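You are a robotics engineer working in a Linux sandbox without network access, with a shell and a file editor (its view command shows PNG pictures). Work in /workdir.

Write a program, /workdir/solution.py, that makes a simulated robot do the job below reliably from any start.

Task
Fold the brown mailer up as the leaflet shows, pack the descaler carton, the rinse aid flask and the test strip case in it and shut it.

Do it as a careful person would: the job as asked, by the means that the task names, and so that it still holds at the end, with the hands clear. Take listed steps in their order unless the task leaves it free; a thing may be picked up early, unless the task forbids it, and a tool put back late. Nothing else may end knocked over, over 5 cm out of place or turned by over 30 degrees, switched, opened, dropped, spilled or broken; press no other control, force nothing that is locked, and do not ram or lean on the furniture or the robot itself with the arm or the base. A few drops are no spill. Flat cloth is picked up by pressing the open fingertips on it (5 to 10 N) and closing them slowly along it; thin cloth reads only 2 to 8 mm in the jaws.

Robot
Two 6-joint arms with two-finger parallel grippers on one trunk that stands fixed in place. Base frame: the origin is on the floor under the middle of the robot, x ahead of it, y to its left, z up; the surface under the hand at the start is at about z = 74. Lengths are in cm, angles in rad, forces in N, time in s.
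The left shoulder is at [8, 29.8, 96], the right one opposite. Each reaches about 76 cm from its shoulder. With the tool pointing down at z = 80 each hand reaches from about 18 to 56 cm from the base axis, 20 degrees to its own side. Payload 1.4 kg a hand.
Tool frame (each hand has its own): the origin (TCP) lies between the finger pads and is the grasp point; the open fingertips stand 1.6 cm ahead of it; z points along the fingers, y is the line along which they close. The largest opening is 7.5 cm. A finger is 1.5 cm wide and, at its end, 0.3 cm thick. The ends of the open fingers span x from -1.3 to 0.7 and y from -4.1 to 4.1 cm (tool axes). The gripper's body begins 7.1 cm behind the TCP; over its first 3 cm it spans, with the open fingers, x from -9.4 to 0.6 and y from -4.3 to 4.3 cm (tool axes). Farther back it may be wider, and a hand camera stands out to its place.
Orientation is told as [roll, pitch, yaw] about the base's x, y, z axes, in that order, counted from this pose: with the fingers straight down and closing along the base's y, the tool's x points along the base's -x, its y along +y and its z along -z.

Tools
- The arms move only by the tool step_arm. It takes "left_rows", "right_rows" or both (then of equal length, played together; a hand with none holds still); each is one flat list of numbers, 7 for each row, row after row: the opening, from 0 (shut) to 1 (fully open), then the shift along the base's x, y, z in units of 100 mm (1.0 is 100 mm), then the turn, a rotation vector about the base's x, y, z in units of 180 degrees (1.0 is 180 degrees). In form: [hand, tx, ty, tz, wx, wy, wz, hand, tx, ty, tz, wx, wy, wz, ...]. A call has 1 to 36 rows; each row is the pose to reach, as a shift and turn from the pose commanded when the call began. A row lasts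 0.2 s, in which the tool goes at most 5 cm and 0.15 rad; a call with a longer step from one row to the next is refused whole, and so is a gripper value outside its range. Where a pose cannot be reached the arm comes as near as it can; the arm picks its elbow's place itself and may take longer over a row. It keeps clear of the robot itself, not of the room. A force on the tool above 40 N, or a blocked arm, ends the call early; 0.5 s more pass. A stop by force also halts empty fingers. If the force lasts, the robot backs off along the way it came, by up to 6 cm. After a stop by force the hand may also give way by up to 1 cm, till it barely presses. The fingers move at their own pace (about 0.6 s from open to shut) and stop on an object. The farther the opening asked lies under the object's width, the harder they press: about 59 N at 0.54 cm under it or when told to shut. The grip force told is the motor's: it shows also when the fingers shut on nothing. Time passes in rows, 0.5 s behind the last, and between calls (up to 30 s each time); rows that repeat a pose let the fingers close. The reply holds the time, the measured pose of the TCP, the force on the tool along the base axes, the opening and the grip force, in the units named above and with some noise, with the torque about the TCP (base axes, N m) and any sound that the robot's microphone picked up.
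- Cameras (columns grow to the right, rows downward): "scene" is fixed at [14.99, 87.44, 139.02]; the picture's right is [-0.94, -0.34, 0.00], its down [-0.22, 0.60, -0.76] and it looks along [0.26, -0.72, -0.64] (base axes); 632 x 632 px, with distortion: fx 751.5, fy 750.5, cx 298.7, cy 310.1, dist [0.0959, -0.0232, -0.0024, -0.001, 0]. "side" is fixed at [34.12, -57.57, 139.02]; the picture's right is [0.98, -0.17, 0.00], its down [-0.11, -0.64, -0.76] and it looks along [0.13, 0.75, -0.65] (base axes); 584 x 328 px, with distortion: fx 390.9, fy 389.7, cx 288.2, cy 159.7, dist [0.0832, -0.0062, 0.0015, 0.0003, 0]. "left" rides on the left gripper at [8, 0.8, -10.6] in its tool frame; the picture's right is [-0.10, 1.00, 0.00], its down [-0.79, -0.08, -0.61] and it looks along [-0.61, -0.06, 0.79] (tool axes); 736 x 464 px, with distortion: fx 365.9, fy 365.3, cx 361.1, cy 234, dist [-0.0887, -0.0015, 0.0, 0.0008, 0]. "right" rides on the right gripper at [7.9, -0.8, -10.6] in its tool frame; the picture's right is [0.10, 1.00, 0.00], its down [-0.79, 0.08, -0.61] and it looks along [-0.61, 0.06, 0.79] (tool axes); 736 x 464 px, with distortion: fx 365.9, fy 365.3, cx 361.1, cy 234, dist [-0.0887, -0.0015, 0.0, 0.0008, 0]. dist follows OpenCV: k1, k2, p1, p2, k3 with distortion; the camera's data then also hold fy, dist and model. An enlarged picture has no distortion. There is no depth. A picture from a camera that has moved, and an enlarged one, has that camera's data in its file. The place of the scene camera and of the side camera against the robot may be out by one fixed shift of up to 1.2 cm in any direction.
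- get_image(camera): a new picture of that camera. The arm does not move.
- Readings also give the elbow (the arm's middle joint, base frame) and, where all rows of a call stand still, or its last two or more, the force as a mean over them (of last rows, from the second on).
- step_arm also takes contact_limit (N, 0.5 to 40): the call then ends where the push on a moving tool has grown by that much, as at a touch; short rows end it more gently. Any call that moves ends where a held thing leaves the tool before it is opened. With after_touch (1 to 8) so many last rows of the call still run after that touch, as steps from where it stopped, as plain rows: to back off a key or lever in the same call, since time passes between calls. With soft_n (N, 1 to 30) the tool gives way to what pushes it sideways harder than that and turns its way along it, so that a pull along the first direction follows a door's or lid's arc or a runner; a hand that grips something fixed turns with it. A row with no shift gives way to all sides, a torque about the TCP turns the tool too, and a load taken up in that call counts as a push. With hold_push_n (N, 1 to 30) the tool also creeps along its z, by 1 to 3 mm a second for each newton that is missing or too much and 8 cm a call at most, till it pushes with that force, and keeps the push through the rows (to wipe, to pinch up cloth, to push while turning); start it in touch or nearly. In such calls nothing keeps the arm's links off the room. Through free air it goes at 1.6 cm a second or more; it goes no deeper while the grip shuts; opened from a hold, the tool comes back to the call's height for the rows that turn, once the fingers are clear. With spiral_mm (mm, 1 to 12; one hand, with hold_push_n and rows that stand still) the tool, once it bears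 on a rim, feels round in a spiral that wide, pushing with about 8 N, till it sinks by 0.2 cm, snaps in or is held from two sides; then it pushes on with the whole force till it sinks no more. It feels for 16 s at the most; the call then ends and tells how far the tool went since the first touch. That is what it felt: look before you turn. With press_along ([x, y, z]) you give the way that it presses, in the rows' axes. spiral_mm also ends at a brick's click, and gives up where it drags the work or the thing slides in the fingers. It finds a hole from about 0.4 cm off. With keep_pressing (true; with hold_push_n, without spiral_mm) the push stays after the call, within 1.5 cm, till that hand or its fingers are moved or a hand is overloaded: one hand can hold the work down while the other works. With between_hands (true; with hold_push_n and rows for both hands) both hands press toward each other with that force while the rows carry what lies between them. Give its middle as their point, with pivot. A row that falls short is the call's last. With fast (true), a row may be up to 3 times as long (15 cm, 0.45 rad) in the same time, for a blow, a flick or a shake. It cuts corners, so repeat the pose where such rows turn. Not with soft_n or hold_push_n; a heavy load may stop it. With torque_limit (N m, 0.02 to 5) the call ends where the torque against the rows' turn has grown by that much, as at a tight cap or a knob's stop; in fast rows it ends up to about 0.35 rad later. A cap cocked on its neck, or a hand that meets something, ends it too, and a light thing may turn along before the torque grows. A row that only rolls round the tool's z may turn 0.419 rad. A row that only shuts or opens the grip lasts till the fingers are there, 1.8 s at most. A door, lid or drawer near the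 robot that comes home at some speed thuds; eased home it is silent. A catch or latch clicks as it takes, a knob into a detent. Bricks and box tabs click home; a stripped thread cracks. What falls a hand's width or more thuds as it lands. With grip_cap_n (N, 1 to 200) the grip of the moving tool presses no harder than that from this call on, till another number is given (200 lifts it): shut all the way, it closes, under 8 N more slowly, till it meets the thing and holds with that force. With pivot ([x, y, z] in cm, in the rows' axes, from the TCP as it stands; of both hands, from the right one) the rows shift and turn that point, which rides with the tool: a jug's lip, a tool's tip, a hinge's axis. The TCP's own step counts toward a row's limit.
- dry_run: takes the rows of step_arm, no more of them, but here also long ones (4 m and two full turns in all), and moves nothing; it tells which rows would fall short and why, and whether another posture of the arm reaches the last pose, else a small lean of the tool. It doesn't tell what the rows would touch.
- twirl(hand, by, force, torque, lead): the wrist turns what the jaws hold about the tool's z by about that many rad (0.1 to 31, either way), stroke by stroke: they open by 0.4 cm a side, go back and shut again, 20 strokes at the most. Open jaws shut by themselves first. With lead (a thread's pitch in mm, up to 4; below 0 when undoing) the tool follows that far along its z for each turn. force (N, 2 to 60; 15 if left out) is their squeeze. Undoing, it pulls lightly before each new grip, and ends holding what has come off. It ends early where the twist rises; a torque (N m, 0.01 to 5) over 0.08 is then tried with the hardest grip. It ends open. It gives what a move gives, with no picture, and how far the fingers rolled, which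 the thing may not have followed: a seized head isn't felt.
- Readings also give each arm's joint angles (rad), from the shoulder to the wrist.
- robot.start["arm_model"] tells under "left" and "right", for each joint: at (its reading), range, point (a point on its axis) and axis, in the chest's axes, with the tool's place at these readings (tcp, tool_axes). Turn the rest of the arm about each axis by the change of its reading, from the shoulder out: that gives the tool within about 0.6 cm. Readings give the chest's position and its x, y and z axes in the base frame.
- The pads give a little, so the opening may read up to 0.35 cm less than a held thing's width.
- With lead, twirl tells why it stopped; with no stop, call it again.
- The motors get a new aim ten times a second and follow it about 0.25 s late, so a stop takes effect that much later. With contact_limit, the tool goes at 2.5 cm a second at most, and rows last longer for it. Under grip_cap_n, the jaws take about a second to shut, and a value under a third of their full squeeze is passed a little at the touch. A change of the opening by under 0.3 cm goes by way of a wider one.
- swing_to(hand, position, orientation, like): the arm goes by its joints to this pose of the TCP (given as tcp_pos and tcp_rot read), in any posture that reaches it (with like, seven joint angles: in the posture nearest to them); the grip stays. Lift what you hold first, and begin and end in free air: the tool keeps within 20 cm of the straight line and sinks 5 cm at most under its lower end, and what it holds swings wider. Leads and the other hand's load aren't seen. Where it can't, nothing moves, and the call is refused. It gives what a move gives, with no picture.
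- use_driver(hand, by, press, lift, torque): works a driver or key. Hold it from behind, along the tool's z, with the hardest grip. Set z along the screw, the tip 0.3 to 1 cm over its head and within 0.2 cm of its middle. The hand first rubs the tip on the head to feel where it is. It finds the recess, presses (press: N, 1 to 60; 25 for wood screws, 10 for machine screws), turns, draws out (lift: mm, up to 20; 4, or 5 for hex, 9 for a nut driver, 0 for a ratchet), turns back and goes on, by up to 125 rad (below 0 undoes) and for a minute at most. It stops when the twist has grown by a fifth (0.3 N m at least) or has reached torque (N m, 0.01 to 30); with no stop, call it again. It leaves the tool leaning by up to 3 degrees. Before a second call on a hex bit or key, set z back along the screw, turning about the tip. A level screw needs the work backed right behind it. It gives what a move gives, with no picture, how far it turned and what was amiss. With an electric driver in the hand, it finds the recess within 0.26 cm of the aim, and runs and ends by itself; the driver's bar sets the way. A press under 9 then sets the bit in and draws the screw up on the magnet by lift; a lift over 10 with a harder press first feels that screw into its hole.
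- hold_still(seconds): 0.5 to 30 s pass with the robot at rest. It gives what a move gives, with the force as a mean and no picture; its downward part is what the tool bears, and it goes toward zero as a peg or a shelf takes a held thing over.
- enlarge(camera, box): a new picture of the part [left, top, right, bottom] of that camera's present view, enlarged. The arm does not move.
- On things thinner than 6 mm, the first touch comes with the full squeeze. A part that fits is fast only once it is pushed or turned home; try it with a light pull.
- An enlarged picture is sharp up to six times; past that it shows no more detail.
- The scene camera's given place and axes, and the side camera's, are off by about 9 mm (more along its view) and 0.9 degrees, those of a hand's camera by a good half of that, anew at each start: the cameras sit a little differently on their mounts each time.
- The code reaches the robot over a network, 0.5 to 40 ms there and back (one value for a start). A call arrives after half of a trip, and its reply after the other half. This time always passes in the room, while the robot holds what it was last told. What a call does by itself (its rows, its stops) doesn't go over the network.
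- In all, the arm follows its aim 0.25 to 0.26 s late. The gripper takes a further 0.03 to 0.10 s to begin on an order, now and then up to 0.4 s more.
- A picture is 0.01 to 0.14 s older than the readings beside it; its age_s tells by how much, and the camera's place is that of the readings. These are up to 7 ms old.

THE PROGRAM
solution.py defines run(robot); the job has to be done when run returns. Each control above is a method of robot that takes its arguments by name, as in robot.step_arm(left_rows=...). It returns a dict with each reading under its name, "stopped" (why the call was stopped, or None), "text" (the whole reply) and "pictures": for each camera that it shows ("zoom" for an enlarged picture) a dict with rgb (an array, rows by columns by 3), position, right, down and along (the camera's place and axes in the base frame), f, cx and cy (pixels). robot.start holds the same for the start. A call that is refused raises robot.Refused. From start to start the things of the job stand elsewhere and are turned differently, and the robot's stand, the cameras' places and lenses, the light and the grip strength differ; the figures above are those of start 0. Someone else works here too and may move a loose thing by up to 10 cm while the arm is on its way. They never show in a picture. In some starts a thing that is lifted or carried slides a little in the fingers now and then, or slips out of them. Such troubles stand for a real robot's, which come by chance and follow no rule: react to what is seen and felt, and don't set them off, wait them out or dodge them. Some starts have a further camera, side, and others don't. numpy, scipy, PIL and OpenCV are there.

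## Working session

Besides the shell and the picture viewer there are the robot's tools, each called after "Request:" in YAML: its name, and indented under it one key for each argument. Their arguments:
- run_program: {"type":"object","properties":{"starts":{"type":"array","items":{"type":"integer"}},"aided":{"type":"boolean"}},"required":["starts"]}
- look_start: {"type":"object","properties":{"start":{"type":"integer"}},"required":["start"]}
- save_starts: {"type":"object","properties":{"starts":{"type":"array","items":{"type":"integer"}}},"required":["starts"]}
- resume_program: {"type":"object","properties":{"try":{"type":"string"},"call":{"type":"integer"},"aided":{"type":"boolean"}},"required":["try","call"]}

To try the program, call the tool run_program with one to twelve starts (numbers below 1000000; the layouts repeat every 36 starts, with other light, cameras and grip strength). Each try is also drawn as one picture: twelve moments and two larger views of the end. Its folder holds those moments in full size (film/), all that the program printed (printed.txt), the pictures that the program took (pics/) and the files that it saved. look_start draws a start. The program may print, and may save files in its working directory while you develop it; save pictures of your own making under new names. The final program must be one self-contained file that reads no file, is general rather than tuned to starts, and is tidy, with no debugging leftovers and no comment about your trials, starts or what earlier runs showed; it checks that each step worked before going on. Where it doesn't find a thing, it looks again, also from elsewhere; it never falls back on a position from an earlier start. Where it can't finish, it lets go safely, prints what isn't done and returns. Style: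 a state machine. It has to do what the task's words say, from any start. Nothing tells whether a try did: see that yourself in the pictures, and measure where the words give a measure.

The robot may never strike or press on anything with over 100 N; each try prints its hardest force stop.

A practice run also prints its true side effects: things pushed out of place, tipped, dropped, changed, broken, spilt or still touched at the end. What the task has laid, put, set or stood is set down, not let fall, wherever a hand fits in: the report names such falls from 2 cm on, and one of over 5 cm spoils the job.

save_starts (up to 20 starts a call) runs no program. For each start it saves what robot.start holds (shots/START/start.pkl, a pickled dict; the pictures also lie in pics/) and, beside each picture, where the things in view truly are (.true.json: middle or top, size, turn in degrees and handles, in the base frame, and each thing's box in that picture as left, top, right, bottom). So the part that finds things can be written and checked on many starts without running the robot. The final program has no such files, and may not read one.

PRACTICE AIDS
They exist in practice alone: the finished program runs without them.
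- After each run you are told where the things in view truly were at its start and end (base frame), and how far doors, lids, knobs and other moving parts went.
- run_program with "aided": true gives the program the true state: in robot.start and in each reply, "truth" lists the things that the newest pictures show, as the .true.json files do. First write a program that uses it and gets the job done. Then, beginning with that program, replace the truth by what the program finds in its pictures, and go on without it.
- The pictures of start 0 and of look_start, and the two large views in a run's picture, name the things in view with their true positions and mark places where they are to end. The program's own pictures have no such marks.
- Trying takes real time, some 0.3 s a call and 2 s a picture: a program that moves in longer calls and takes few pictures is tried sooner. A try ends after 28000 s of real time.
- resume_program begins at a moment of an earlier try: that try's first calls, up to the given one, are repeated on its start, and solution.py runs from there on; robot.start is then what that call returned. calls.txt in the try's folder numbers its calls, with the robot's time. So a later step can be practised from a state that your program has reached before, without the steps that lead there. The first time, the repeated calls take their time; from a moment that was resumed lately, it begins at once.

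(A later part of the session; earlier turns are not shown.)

```bash
cd /workdir; dev/lg 064_start7 95 112 | head -14; dev/lg 064_start7 | awk '/STATE crank/{p=1} p' | grep -v "look\|STATE inspect\|hold>begin" | head -90
```

```text
95 t 144 pry>let_go:965 l e[-0.2 0.1 0.3] F[2 3 0] w7.47 | F9
95 t 144 STATE inspect
99 t 146 look inspect:855 (35.9 7.4 -82) F8 cpu 0.2
99 t 146 off (-0.15 0.10 1.0)
99 t 146 STATE fold front
103 t 152 look hold>begin:970 (35.5 7.1 -83) F8 cpu 0.1
103 t 152 off (0.08 -0.28 0.2)
104 t 153 hold>begin:970 l e[0.3 0.4 0.3] F[0 1 2] w7.47
109 t 160 fold>hold:970 l e[0.1 0.2 0.4] F[-1 1 26] w7.46
231 t 344 STATE crank
235 t 347 off (0.18 0.06 0.9)
241 t 355 crank>hold:0 l e[0.7 0.6 0.7] F[-2 -3 29] w0.53
245 t 358 off (0.09 0.40 1.3)
246 t 360 crank>begin:1 r e[0 0.1 0 ] F[1 -5 1] w4.49
247 t 362 crank>shut_on:2 r e[-0.2 -0.1 -0.1] F[3 -6 1] w0.22 | rw96
248 t 366 crank:4 r e[-0.5 1 0.3] F[0 4 13] w0.23 | B145 L-136 lbe-21 rbe-21 mailer[36.9, 0.1, 74.1] y-93 t0
249 t 377 wait 10 | B147 L-138 lbe-28 rbe-28
250 t 379 crank:6 r e[-0.6 0.4 0.1] F[3 -3 1] w0.22 | B84 L-80 lbe-13 rbe-13
251 t 381 crank>let_go:7 r e[0 -0.4 0.3] F[1 -1 -1] w3.73 | B78
252 t 385 crank>let_go:8 l e[-0.2 -0.2 0.2] F[-1 -1 -2] w0.54
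257 t 391 off (-0.12 0.29 0.8) lbe13 rbe13 rw5 OVERRIDE
257 t 391 STATE carry
262 t 394 off (0.44 -0.01 0.3)
263 t 396 carry>begin:988 l e[-0.1 -0.2 -0.2] F[0 0 2] w3.95
267 t 400 carry>shut_on:989 l e[-0.2 -0.2 0 ] F[-1 -1 0] w0.22 | F84 mailer[37.2, 0.1, 74.2] y-92 t0
268 t 402 carry:991 l e[0 0 -0.2] F[-2 -3 -0] w0.22 | B76 mailer[39.5, 0.1, 74.3] y-91 t1
272 t 407 carry>let_go:995 l e[-0.1 -0.2 0.5] F[0 1 -1] w3.04 | mailer[39.6, 0.0, 74.1] y-91 t0
276 t 409 off (-0.15 0.18 1.0)
276 t 409 STATE twist_ears right
280 t 415 off (-0.12 -0.19 0.7)
283 t 420 twist_ears>hold:13 l e[0.1 0.4 0.5] F[-1 -2 25] w7.48
287 t 423 off (-0.11 -0.12 0.9)
288 t 425 twist_ears>begin:18 r e[-0.1 0 0.2] F[0 1 1] w3.35 | B69 rbe-12 rw99
291 t 429 twist_ears>shut_on:19 r e[-0.1 -0.1 0.9] F[0 4 -1] w0.21 | rbe8 rw100
292 t 435 twist_ears:21 r e[-0.4 0.2 0.2] F[4 -3 -0] w0.23 | B88 L-86 lo2 rbe143 rw85 mailer[39.2, 0.0, 74.7] y-92 t3
293 t 443 wait 8.0
294 t 446 twist_ears:23 r e[-0.2 0.1 0.6] F[-2 2 -1] w0.20 | rbe93 mailer[39.1, 0.0, 74.4] y-93 t1
295 t 448 twist_ears>let_go:24 r e[0.1 -0.2 0.5] F[0 0 -2] w1.90 | B77 lo0 rbe85
299 t 451 off (-0.04 0.37 1.4) B-5 L4 rw11 OVERRIDE
300 t 453 twist_ears>begin:18 r e[-0.3 0.3 0.4] F[1 0 2] w3.39 | F82
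304 t 458 twist_ears>shut_on:19 r e[0.1 0.1 0 ] F[0 -2 -0] w0.19 | F84 rfe29 mailer[39.1, 0.0, 74.2] y-92 t0
305 t 463 twist_ears:21 r e[-0.5 0.2 -0.4] F[2 2 2] w0.21 | F90 rfe154
306 t 469 wait 5.0
307 t 471 twist_ears:23 r e[-0.2 0.3 -0.1] F[-1 2 0] w0.21 | rfe93
308 t 473 twist_ears>let_go:24 r e[0.1 -0.2 0.3] F[0 0 -2] w1.91 | F86 rfe91
309 t 477 twist_ears>let_go:25 l e[-0.1 -0.1 0.2] F[0 0 -1] w7.49
314 t 485 off (0.05 0.20 0.7)
314 t 485 STATE twist_ears left
318 t 491 off (0.08 0.66 0.3)
321 t 497 twist_ears>hold:13 r e[-0.3 0.9 0.5] F[3 -4 29] w7.43
325 t 500 off (0.25 -0.19 0.5)
326 t 502 twist_ears>begin:18 l e[0.1 0.1 0.2] F[0 -1 2] w3.43 | B74
331 t 508 twist_ears>shut_on:19 l e[0.1 -0.3 0.1] F[1 4 0] w0.20 | lbe9
332 t 513 twist_ears:21 l e[0.3 -0.1 0.1] F[-3 -2 -0] w0.20 | B89 L-84 lbe149
333 t 522 wait 8.0 | lbe150
334 t 524 twist_ears:23 l e[0.1 -0.3 -0.1] F[1 3 -1] w0.20 | lbe94
335 t 527 twist_ears>let_go:24 l e[-0.2 -0.3 0.1] F[0 -1 -0] w1.91 | B79 lbe89
339 t 529 off (0.05 -0.03 1.2)
340 t 531 twist_ears>begin:18 l e[0.1 0.1 0.2] F[1 0 2] w3.42
342 t 534 twist_ears>shut_on:19 l e[-0.1 0 -0.1] F[0 -2 0] w0.22 | lfe29 ro-2
343 t 540 twist_ears:21 l e[0.2 -0.2 -0.6] F[1 2 3] w0.21 | F91 lfe153 ro1
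344 t 545 wait 5.0
345 t 548 twist_ears:23 l e[0.1 0 -0.2] F[1 3 1] w0.20 | lfe93
346 t 550 twist_ears>let_go:24 l e[-0.1 -0.2 0.2] F[0 0 -0] w1.93 | F87 lfe90
347 t 553 twist_ears>let_go:25 r e[0.1 -0.2 0.2] F[0 -1 -1] w7.48
352 t 562 off (-0.28 0.30 0.9)
352 t 562 STATE pry right inner
356 t 566 off (0.05 0.23 1.0)
357 t 568 pry>begin:959 r e[0 0.1 0.1] F[1 0 2] w7.48
359 t 571 pry:961 r e[-0.5 0.4 0.2] F[-1 0 25] w7.47
360 t 572 pry:963 r e[-0.4 0.4 0.1] F[1 -1 24] w6.59
361 t 576 pry:964 r e[-0.1 0.5 0.1] F[1 -2 21] w6.43 | ri33
362 t 579 pry>let_go:965 r e[-0.3 -0.1 0.2] F[-2 2 -1] w7.51 | ri12
366 t 582 off (-0.06 0.41 0.8)
366 t 582 STATE roll right
370 t 586 off (-0.00 -0.11 0.3)
376 t 592 hold>shut_on:33 l e[0.1 -0.1 0.1] F[1 2 0] w0.23
377 t 594 roll>hold:33 l e[0.3 1 0.3] F[0 -1 13] w0.23 | B92 lbe86 mailer[38.7, -0.2, 74.1] y-88 t0
381 t 597 off (0.04 0.44 1.1) lbe3
382 t 599 roll>begin:36 r e[0.1 0.2 0 ] F[1 1 2] w0.01
385 t 602 roll:39 r e[0.3 0.4 0.2] F[5 1 -1] w0.01
386 t 609 roll:40 r e[-0.3 1.4 1.5] F[1 0 16] w3.15 | rfe81 rt4 ri55
387 t 616 wait 6
388 t 618 roll:42 r e[0.6 0.1 -0.1] F[2 -3 -0] w3.27 | rfe91 rbe92
389 t 620 roll:44 r e[0.4 0.3 -0.1] F[3 -1 8] w0.46 | mailer[38.8, 0.1, 74.2] y-88 t0
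390 t 621 roll:46 r e[0.4 0.4 -0.1] F[0 0 13] w0.50
391 t 623 roll:47 r e[0.2 0.2 0.9] F[2 -1 12] w0.58
392 t 627 roll>let_go:48 r e[-0.1 -0.1 0.5] F[0 0 -1] w2.84 | rfe89 rbe90
393 t 628 roll:50 r e[0 -0.3 -0.9] F[0 0 1] w0.02
397 t 633 roll:52 r e[-2.4 3.8 4.2] F[1 1 1] w0.02
398 t 635 roll:53 r e[-0.2 0.1 0.4] F[1 -1 -2] w0.02
399 t 638 roll>let_go:56 l e[-0.1 -0.1 0.1] F[0 -1 -1] w2.23 | B79 lbe88 rbe85 mailer[39.1, -0.3, 74.1] y-90 t0
404 t 645 off (-0.07 0.36 1.4) rbe-3 ri-41 OVERRIDE
404 t 645 STATE roll right
408 t 648 off (0.01 -0.14 0.9)
413 t 655 hold>shut_on:33 l e[0 0 0] F[-1 -1 -1] w0.21
414 t 657 roll>hold:33 l e[-0.1 0.7 0.2] F[1 -1 12] w0.21 | B92 mailer[38.8, -0.5, 74.2] y-88 t0
418 t 659 off (0.01 0.52 2.0)
419 t 661 roll>begin:36 r e[-0.1 0.1 0 ] F[1 0 1] w0.00
```

```bash
cd /workdir; ls dev | tr '\n' ' '; cat dev/e26.py | cut -c1-260; grep -n "^def roll" -A26 dev/e2[0-9].py dev/p5.py | cut -c1-270 | tail -40
```

```text
base.py build.py draw.py e1.py e10.py e11.py e12.py e13.py e14.py e15.py e16.py e17.py e18.py e19.py e2.py e20.py e21.py e22.py e23.py e24.py e25.py e26.py e27.py e28.py e29.py e3.py e30.py e31.py e32.py e33.py e34.py e4.py e5.py e6.py e7.py e8.py e9.py ed.py f1.py hooks.py kin.py ld.py lg mk.py mont.py p1.py p2.py p3.py p4.py p5.py survey.py t.py tap.py v1.py x1.py def fork(k,x,z,t,width,f=(0,0,0),g=None):
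    """outer fingertip at (x,z), tool tilted outward by t"""
    o=k*X; p,R,gg,_=W(A(k*x,-0.4,z),-way(o,90-t),Y,width/7.5,jaw=o,lean=22); f=A(k*f[0],0,f[2])
    return p,R,gg if g is None else g,A(*f,*np.cross((A(k*9.4,-0.4,7)-p)/100,f))
def lead(k,x,z,t,width,f=(0,0,0)): return fork(k,x+width*cs(t),z-width*sn(t),t,width,f)
def side3(s,k):
    h=HAND[k]; m=roll(k); s.over(h,m['over'][0],88); s.move(h,m['over'],hold=1,free=True); s.G.settle(h); s.move(h,m['meet'],step=0.5,hold=1); s.mark('met',h)
    s.move(h,m['lift'],step=1); fine(s,'lift',h)
    s.move(h,[lead(k,18,6.5,45,3),lead(k,17,6.5,45,3)]); fine(s,'open',h)
    for x,z,f in ((15,7.0,(-2,0,0)),(12,8.5,(-2.5,0,0)),(9.3,8.6,(-3,0,-1)),(8.5,8.3,(-5,0,-4)),(7.9,7.9,(-4,0,-6))): s.move(h,[lead(k,x,z,45,3,f)],step=1); fine(s,'push',h)
    checkpoint(s,'home%d'%k)
    for z,f in ((5,8),(4.2,10),(3.5,14),(3.3,20),(3.2,27)): s.move(h,[fork(k,10,z,45,3,(-2,0,-f))],step=1); fine(s,'down %d'%f,h)
    s.wait(6); fine(s,'held',h); checkpoint(s,'pressed%d'%k)
    s.move(h,[fork(k,10,3.9,42,3.6,(-1,0,-3))],hold=1); fine(s,'eased',h)
    s.move(h,[fork(k,10,3.6,20,3.6,(-1,0,-2)),fork(k,10,3.0,0,3.2)]); fine(s,'upright',h); checkpoint(s,'upright%d'%k)
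    s.move(h,[fork(k,10,2.6,0,2.0,(0,0,-2))]); fine(s,'2.0',h)
    s.move(h,[fork(k,10,2.4,0,1.0,(0,0,-6),0)],hold=2); fine(s,'shut',h)
    s.move(h,[fork(k,10,2.4,0,1.0,g=wd/7.5) for wd in (0.45,0.6,0.7,0.8,0.87,0.94,1.0,1.07,1.15,1.3,1.6)]); fine(s,'ramp',h)
    s.move(h,[fork(k,10.7,2.4,0,2.6),fork(k,10.7,9.5,0,2.6)]); fine(s,'left',h); checkpoint(s,'caught%d'%k)
def work(s):
    k=-1; h='left'
    side3(s,k); s.park(h); s.let_go('right'); s.park('right'); s.look('all'); s.mark('side'); checkpoint(s,'side2')
def run(robot): work(begin(robot))
dev/p5.py:131:def roll(k,lean=22):
dev/p5.py-132-    o=k*X
dev/p5.py-133-    def w(a,b,r,t,width,f=(0,0,0),back=0): return W(side_point(k,a,b,r)+back*o,-way(o,90-t),Y,width/7.5,f,-o,lean)
dev/p5.py-134-    def edge(a,b,bite,pre):
dev/p5.py-135-        return W(side_point(k,a,b,6.89)+0.3*o-bite*way(o,70),-way(o,58),Y,0,-pre*way(o,a+b/2)+1.5*way(o,a+b+90),-o,lean)
dev/p5.py-136-    start=W(A(k*25.5,-0.4,0.4),-way(o,58),Y,0,lean=lean)
dev/p5.py-137-    return dict(over=[raised(start,6),start],meet=[edge(0,11,0.9,2.5)],lift=[edge(8,18,0.9,3),edge(16,24,1.0,2.5),edge(26,30,1.8,2),edge(36,36,3.2,1)],
dev/p5.py-138-      curl=[w(46,44,3.3,33,0,-2.5*o,0.3),w(60,50,3.3,35,0,-3*o,0.3),w(74,58,3.3,38,3,3*way(o,215),0.2),w(84,72,3.3,38,7.5,3*way(o,225)),w(90,88,3.3,36,7.5,3*way(o,240))],
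dev/p5.py-139-      home=[w(91,90,3.3,34,4.5,-2*Z)],down=[w(91,b,3.3,t,(0.68*sn(b/2)+3.3*sn(b)-0.15*cs(b)+0.1)/cs(t)-0.35,-f*Z) for b,t,f in ((110,26,3),(130,17,3),(150,8,2),(168,2,1))],
dev/p5.py-140-      shut=[w(90,180,3.5,0,0.98),opened(w(90,180,3.5,0,0.98),0)],leave=[opened(w(90,180,3.5,0,0.98),0.35),raised(w(90,180,3.5,0,0.98),8,0.35)])
dev/p5.py-141-def do_ear(s,k,j):
dev/p5.py-142-    h=HAND[k]; m=ear(k,j,s.ang['back wall' if j>0 else 'front wall']); s.over(h,m['over'][0],90); s.move(h,m['over'],hold=1,free=True); s.G.settle(h); s.move(h,m['shut'],hold=3); s.mark('ear held',h)
dev/p5.py-143-    s.move(h,m['fold'][:6],turn=0.13); s.mark('ear half',h); s.move(h,m['fold'][6:],turn=0.13); s.mark('ear over',h); s.wait(6.5+1.5*j); s.move(h,m['back'],turn=0.13); s.mark('ear back',h); s.move(h,m['leave']); s.mark('ear free')
dev/p5.py-144-def do_side(s,k):
dev/p5.py-145-    h=HAND[k]; m=roll(k); s.over(h,m['over'][0],88); s.move(h,m['over'],hold=1,free=True); s.G.settle(h); s.move(h,m['meet'],step=0.5,hold=1); s.mark('met',h)
dev/p5.py-146-    for part in ('lift','curl','home','down'):
dev/p5.py-147-        for w in m[part]: s.move(h,[w],step=1); s.mark(part,h)
dev/p5.py-148-    s.move(h,m['shut'],hold=4); s.mark('shut',h); s.shot(at=(0,0,4),rad=16); s.move(h,m['leave'],hold=1); s.mark('left')
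```

```bash
cd /workdir; dev/lg 064_start7 404 520 "look\|STATE inspect\|hold>\|off (" | grep "roll:\(39\|40\)\|STATE\|roll>begin"; grep '\*\*' runs/064_start7/log.txt | cut -c1-200; dev/lg 064_start7 66 86
```

```text
404 t 645 STATE roll right
419 t 661 roll>begin:36 r e[-0.1 0.1 0 ] F[1 0 1] w0.00
421 t 664 roll:39 r e[0.8 0.2 0 ] F[1 3 -1] w0.00
422 t 671 roll:40 r e[-0.6 1 1.7] F[0 1 15] w3.13 | rfe80 ri47
440 t 706 STATE roll right
456 t 723 roll>begin:36 r e[0.1 -0.1 0 ] F[1 0 2] w0.00
461 t 728 roll:39 r e[0.9 0.3 -0.3] F[1 2 -2] w0.00
462 t 736 roll:40 r e[-0.2 1.4 1.4] F[1 0 17] w3.12 | rfe81
480 t 771 STATE roll right
495 t 787 roll>begin:36 r e[0 0.2 -0.1] F[0 0 2] w0.00
498 t 790 roll:39 r e[1 0.5 -0.1] F[1 2 -2] w0.00
499 t 798 roll:40 r e[0 1.5 1.5] F[1 -2 20] w3.16 | ri43
515 t 832 STATE carry
  78 t 119    ** stopped in row 5 (left hand): the force on the tool passed its limit at 40 N (the readings are from after the stop)
66 t 103 shift>set_down:120 r e[0 0.2 -0.5] F[0 -3 14] w4.93
67 t 106 shift>set_down:120 r e[0.3 -0.3 0.1] F[1 1 -2] w5.86
67 t 106 STATE inspect
71 t 108 look inspect:855 (36.5 7.3 -82) cpu 0.1
71 t 108 off (0.03 0.19 1.5)
71 t 108 STATE pry front
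75 t 113 look pry>begin:959 (35.9 6.9 -82) cpu 0.1
75 t 113 off (0.39 -0.42 1.5)
76 t 115 pry>begin:959 l e[0 -0.1 -0.1] F[0 1 2] w7.52
77 t 117 pry:961 l e[0.2 0.5 0 ] F[-1 4 24] w7.45
78 t 119 ** stopped in row 5 (left hand): the force on the tool passed its limit at 40 N (the readings are from after the stop)
80 t 121 pry:963 l e[0 0 -0.1] F[0 0 -0] w6.47 | mailer[36.0, 6.8, 74.2] y-83 t0
80 t 121 SETBACK
80 t 121 STATE recover
81 t 123 recover:838 l e[-0.4 -0.2 0.2] F[0 0 -1] w7.49
81 t 123 STATE inspect
85 t 125 look inspect:855 (36.2 7.4 -82) cpu 0.2
85 t 125 off (-0.15 0.17 1.3)
85 t 125 STATE pry front
```

```bash
cd /workdir; ls; wc -l src/*
```

```text
data
dev
pics
runs
shots
sim
solution.py
src
start0
view
   291 src/a_geo.py
   145 src/b_kin.py
   415 src/c_eye.py
   111 src/d_cal.py
   182 src/e_arm.py
   250 src/f_moves.py
   243 src/g_plan.py
   147 src/h_crew.py
   358 src/i_job.py
  2142 total
```

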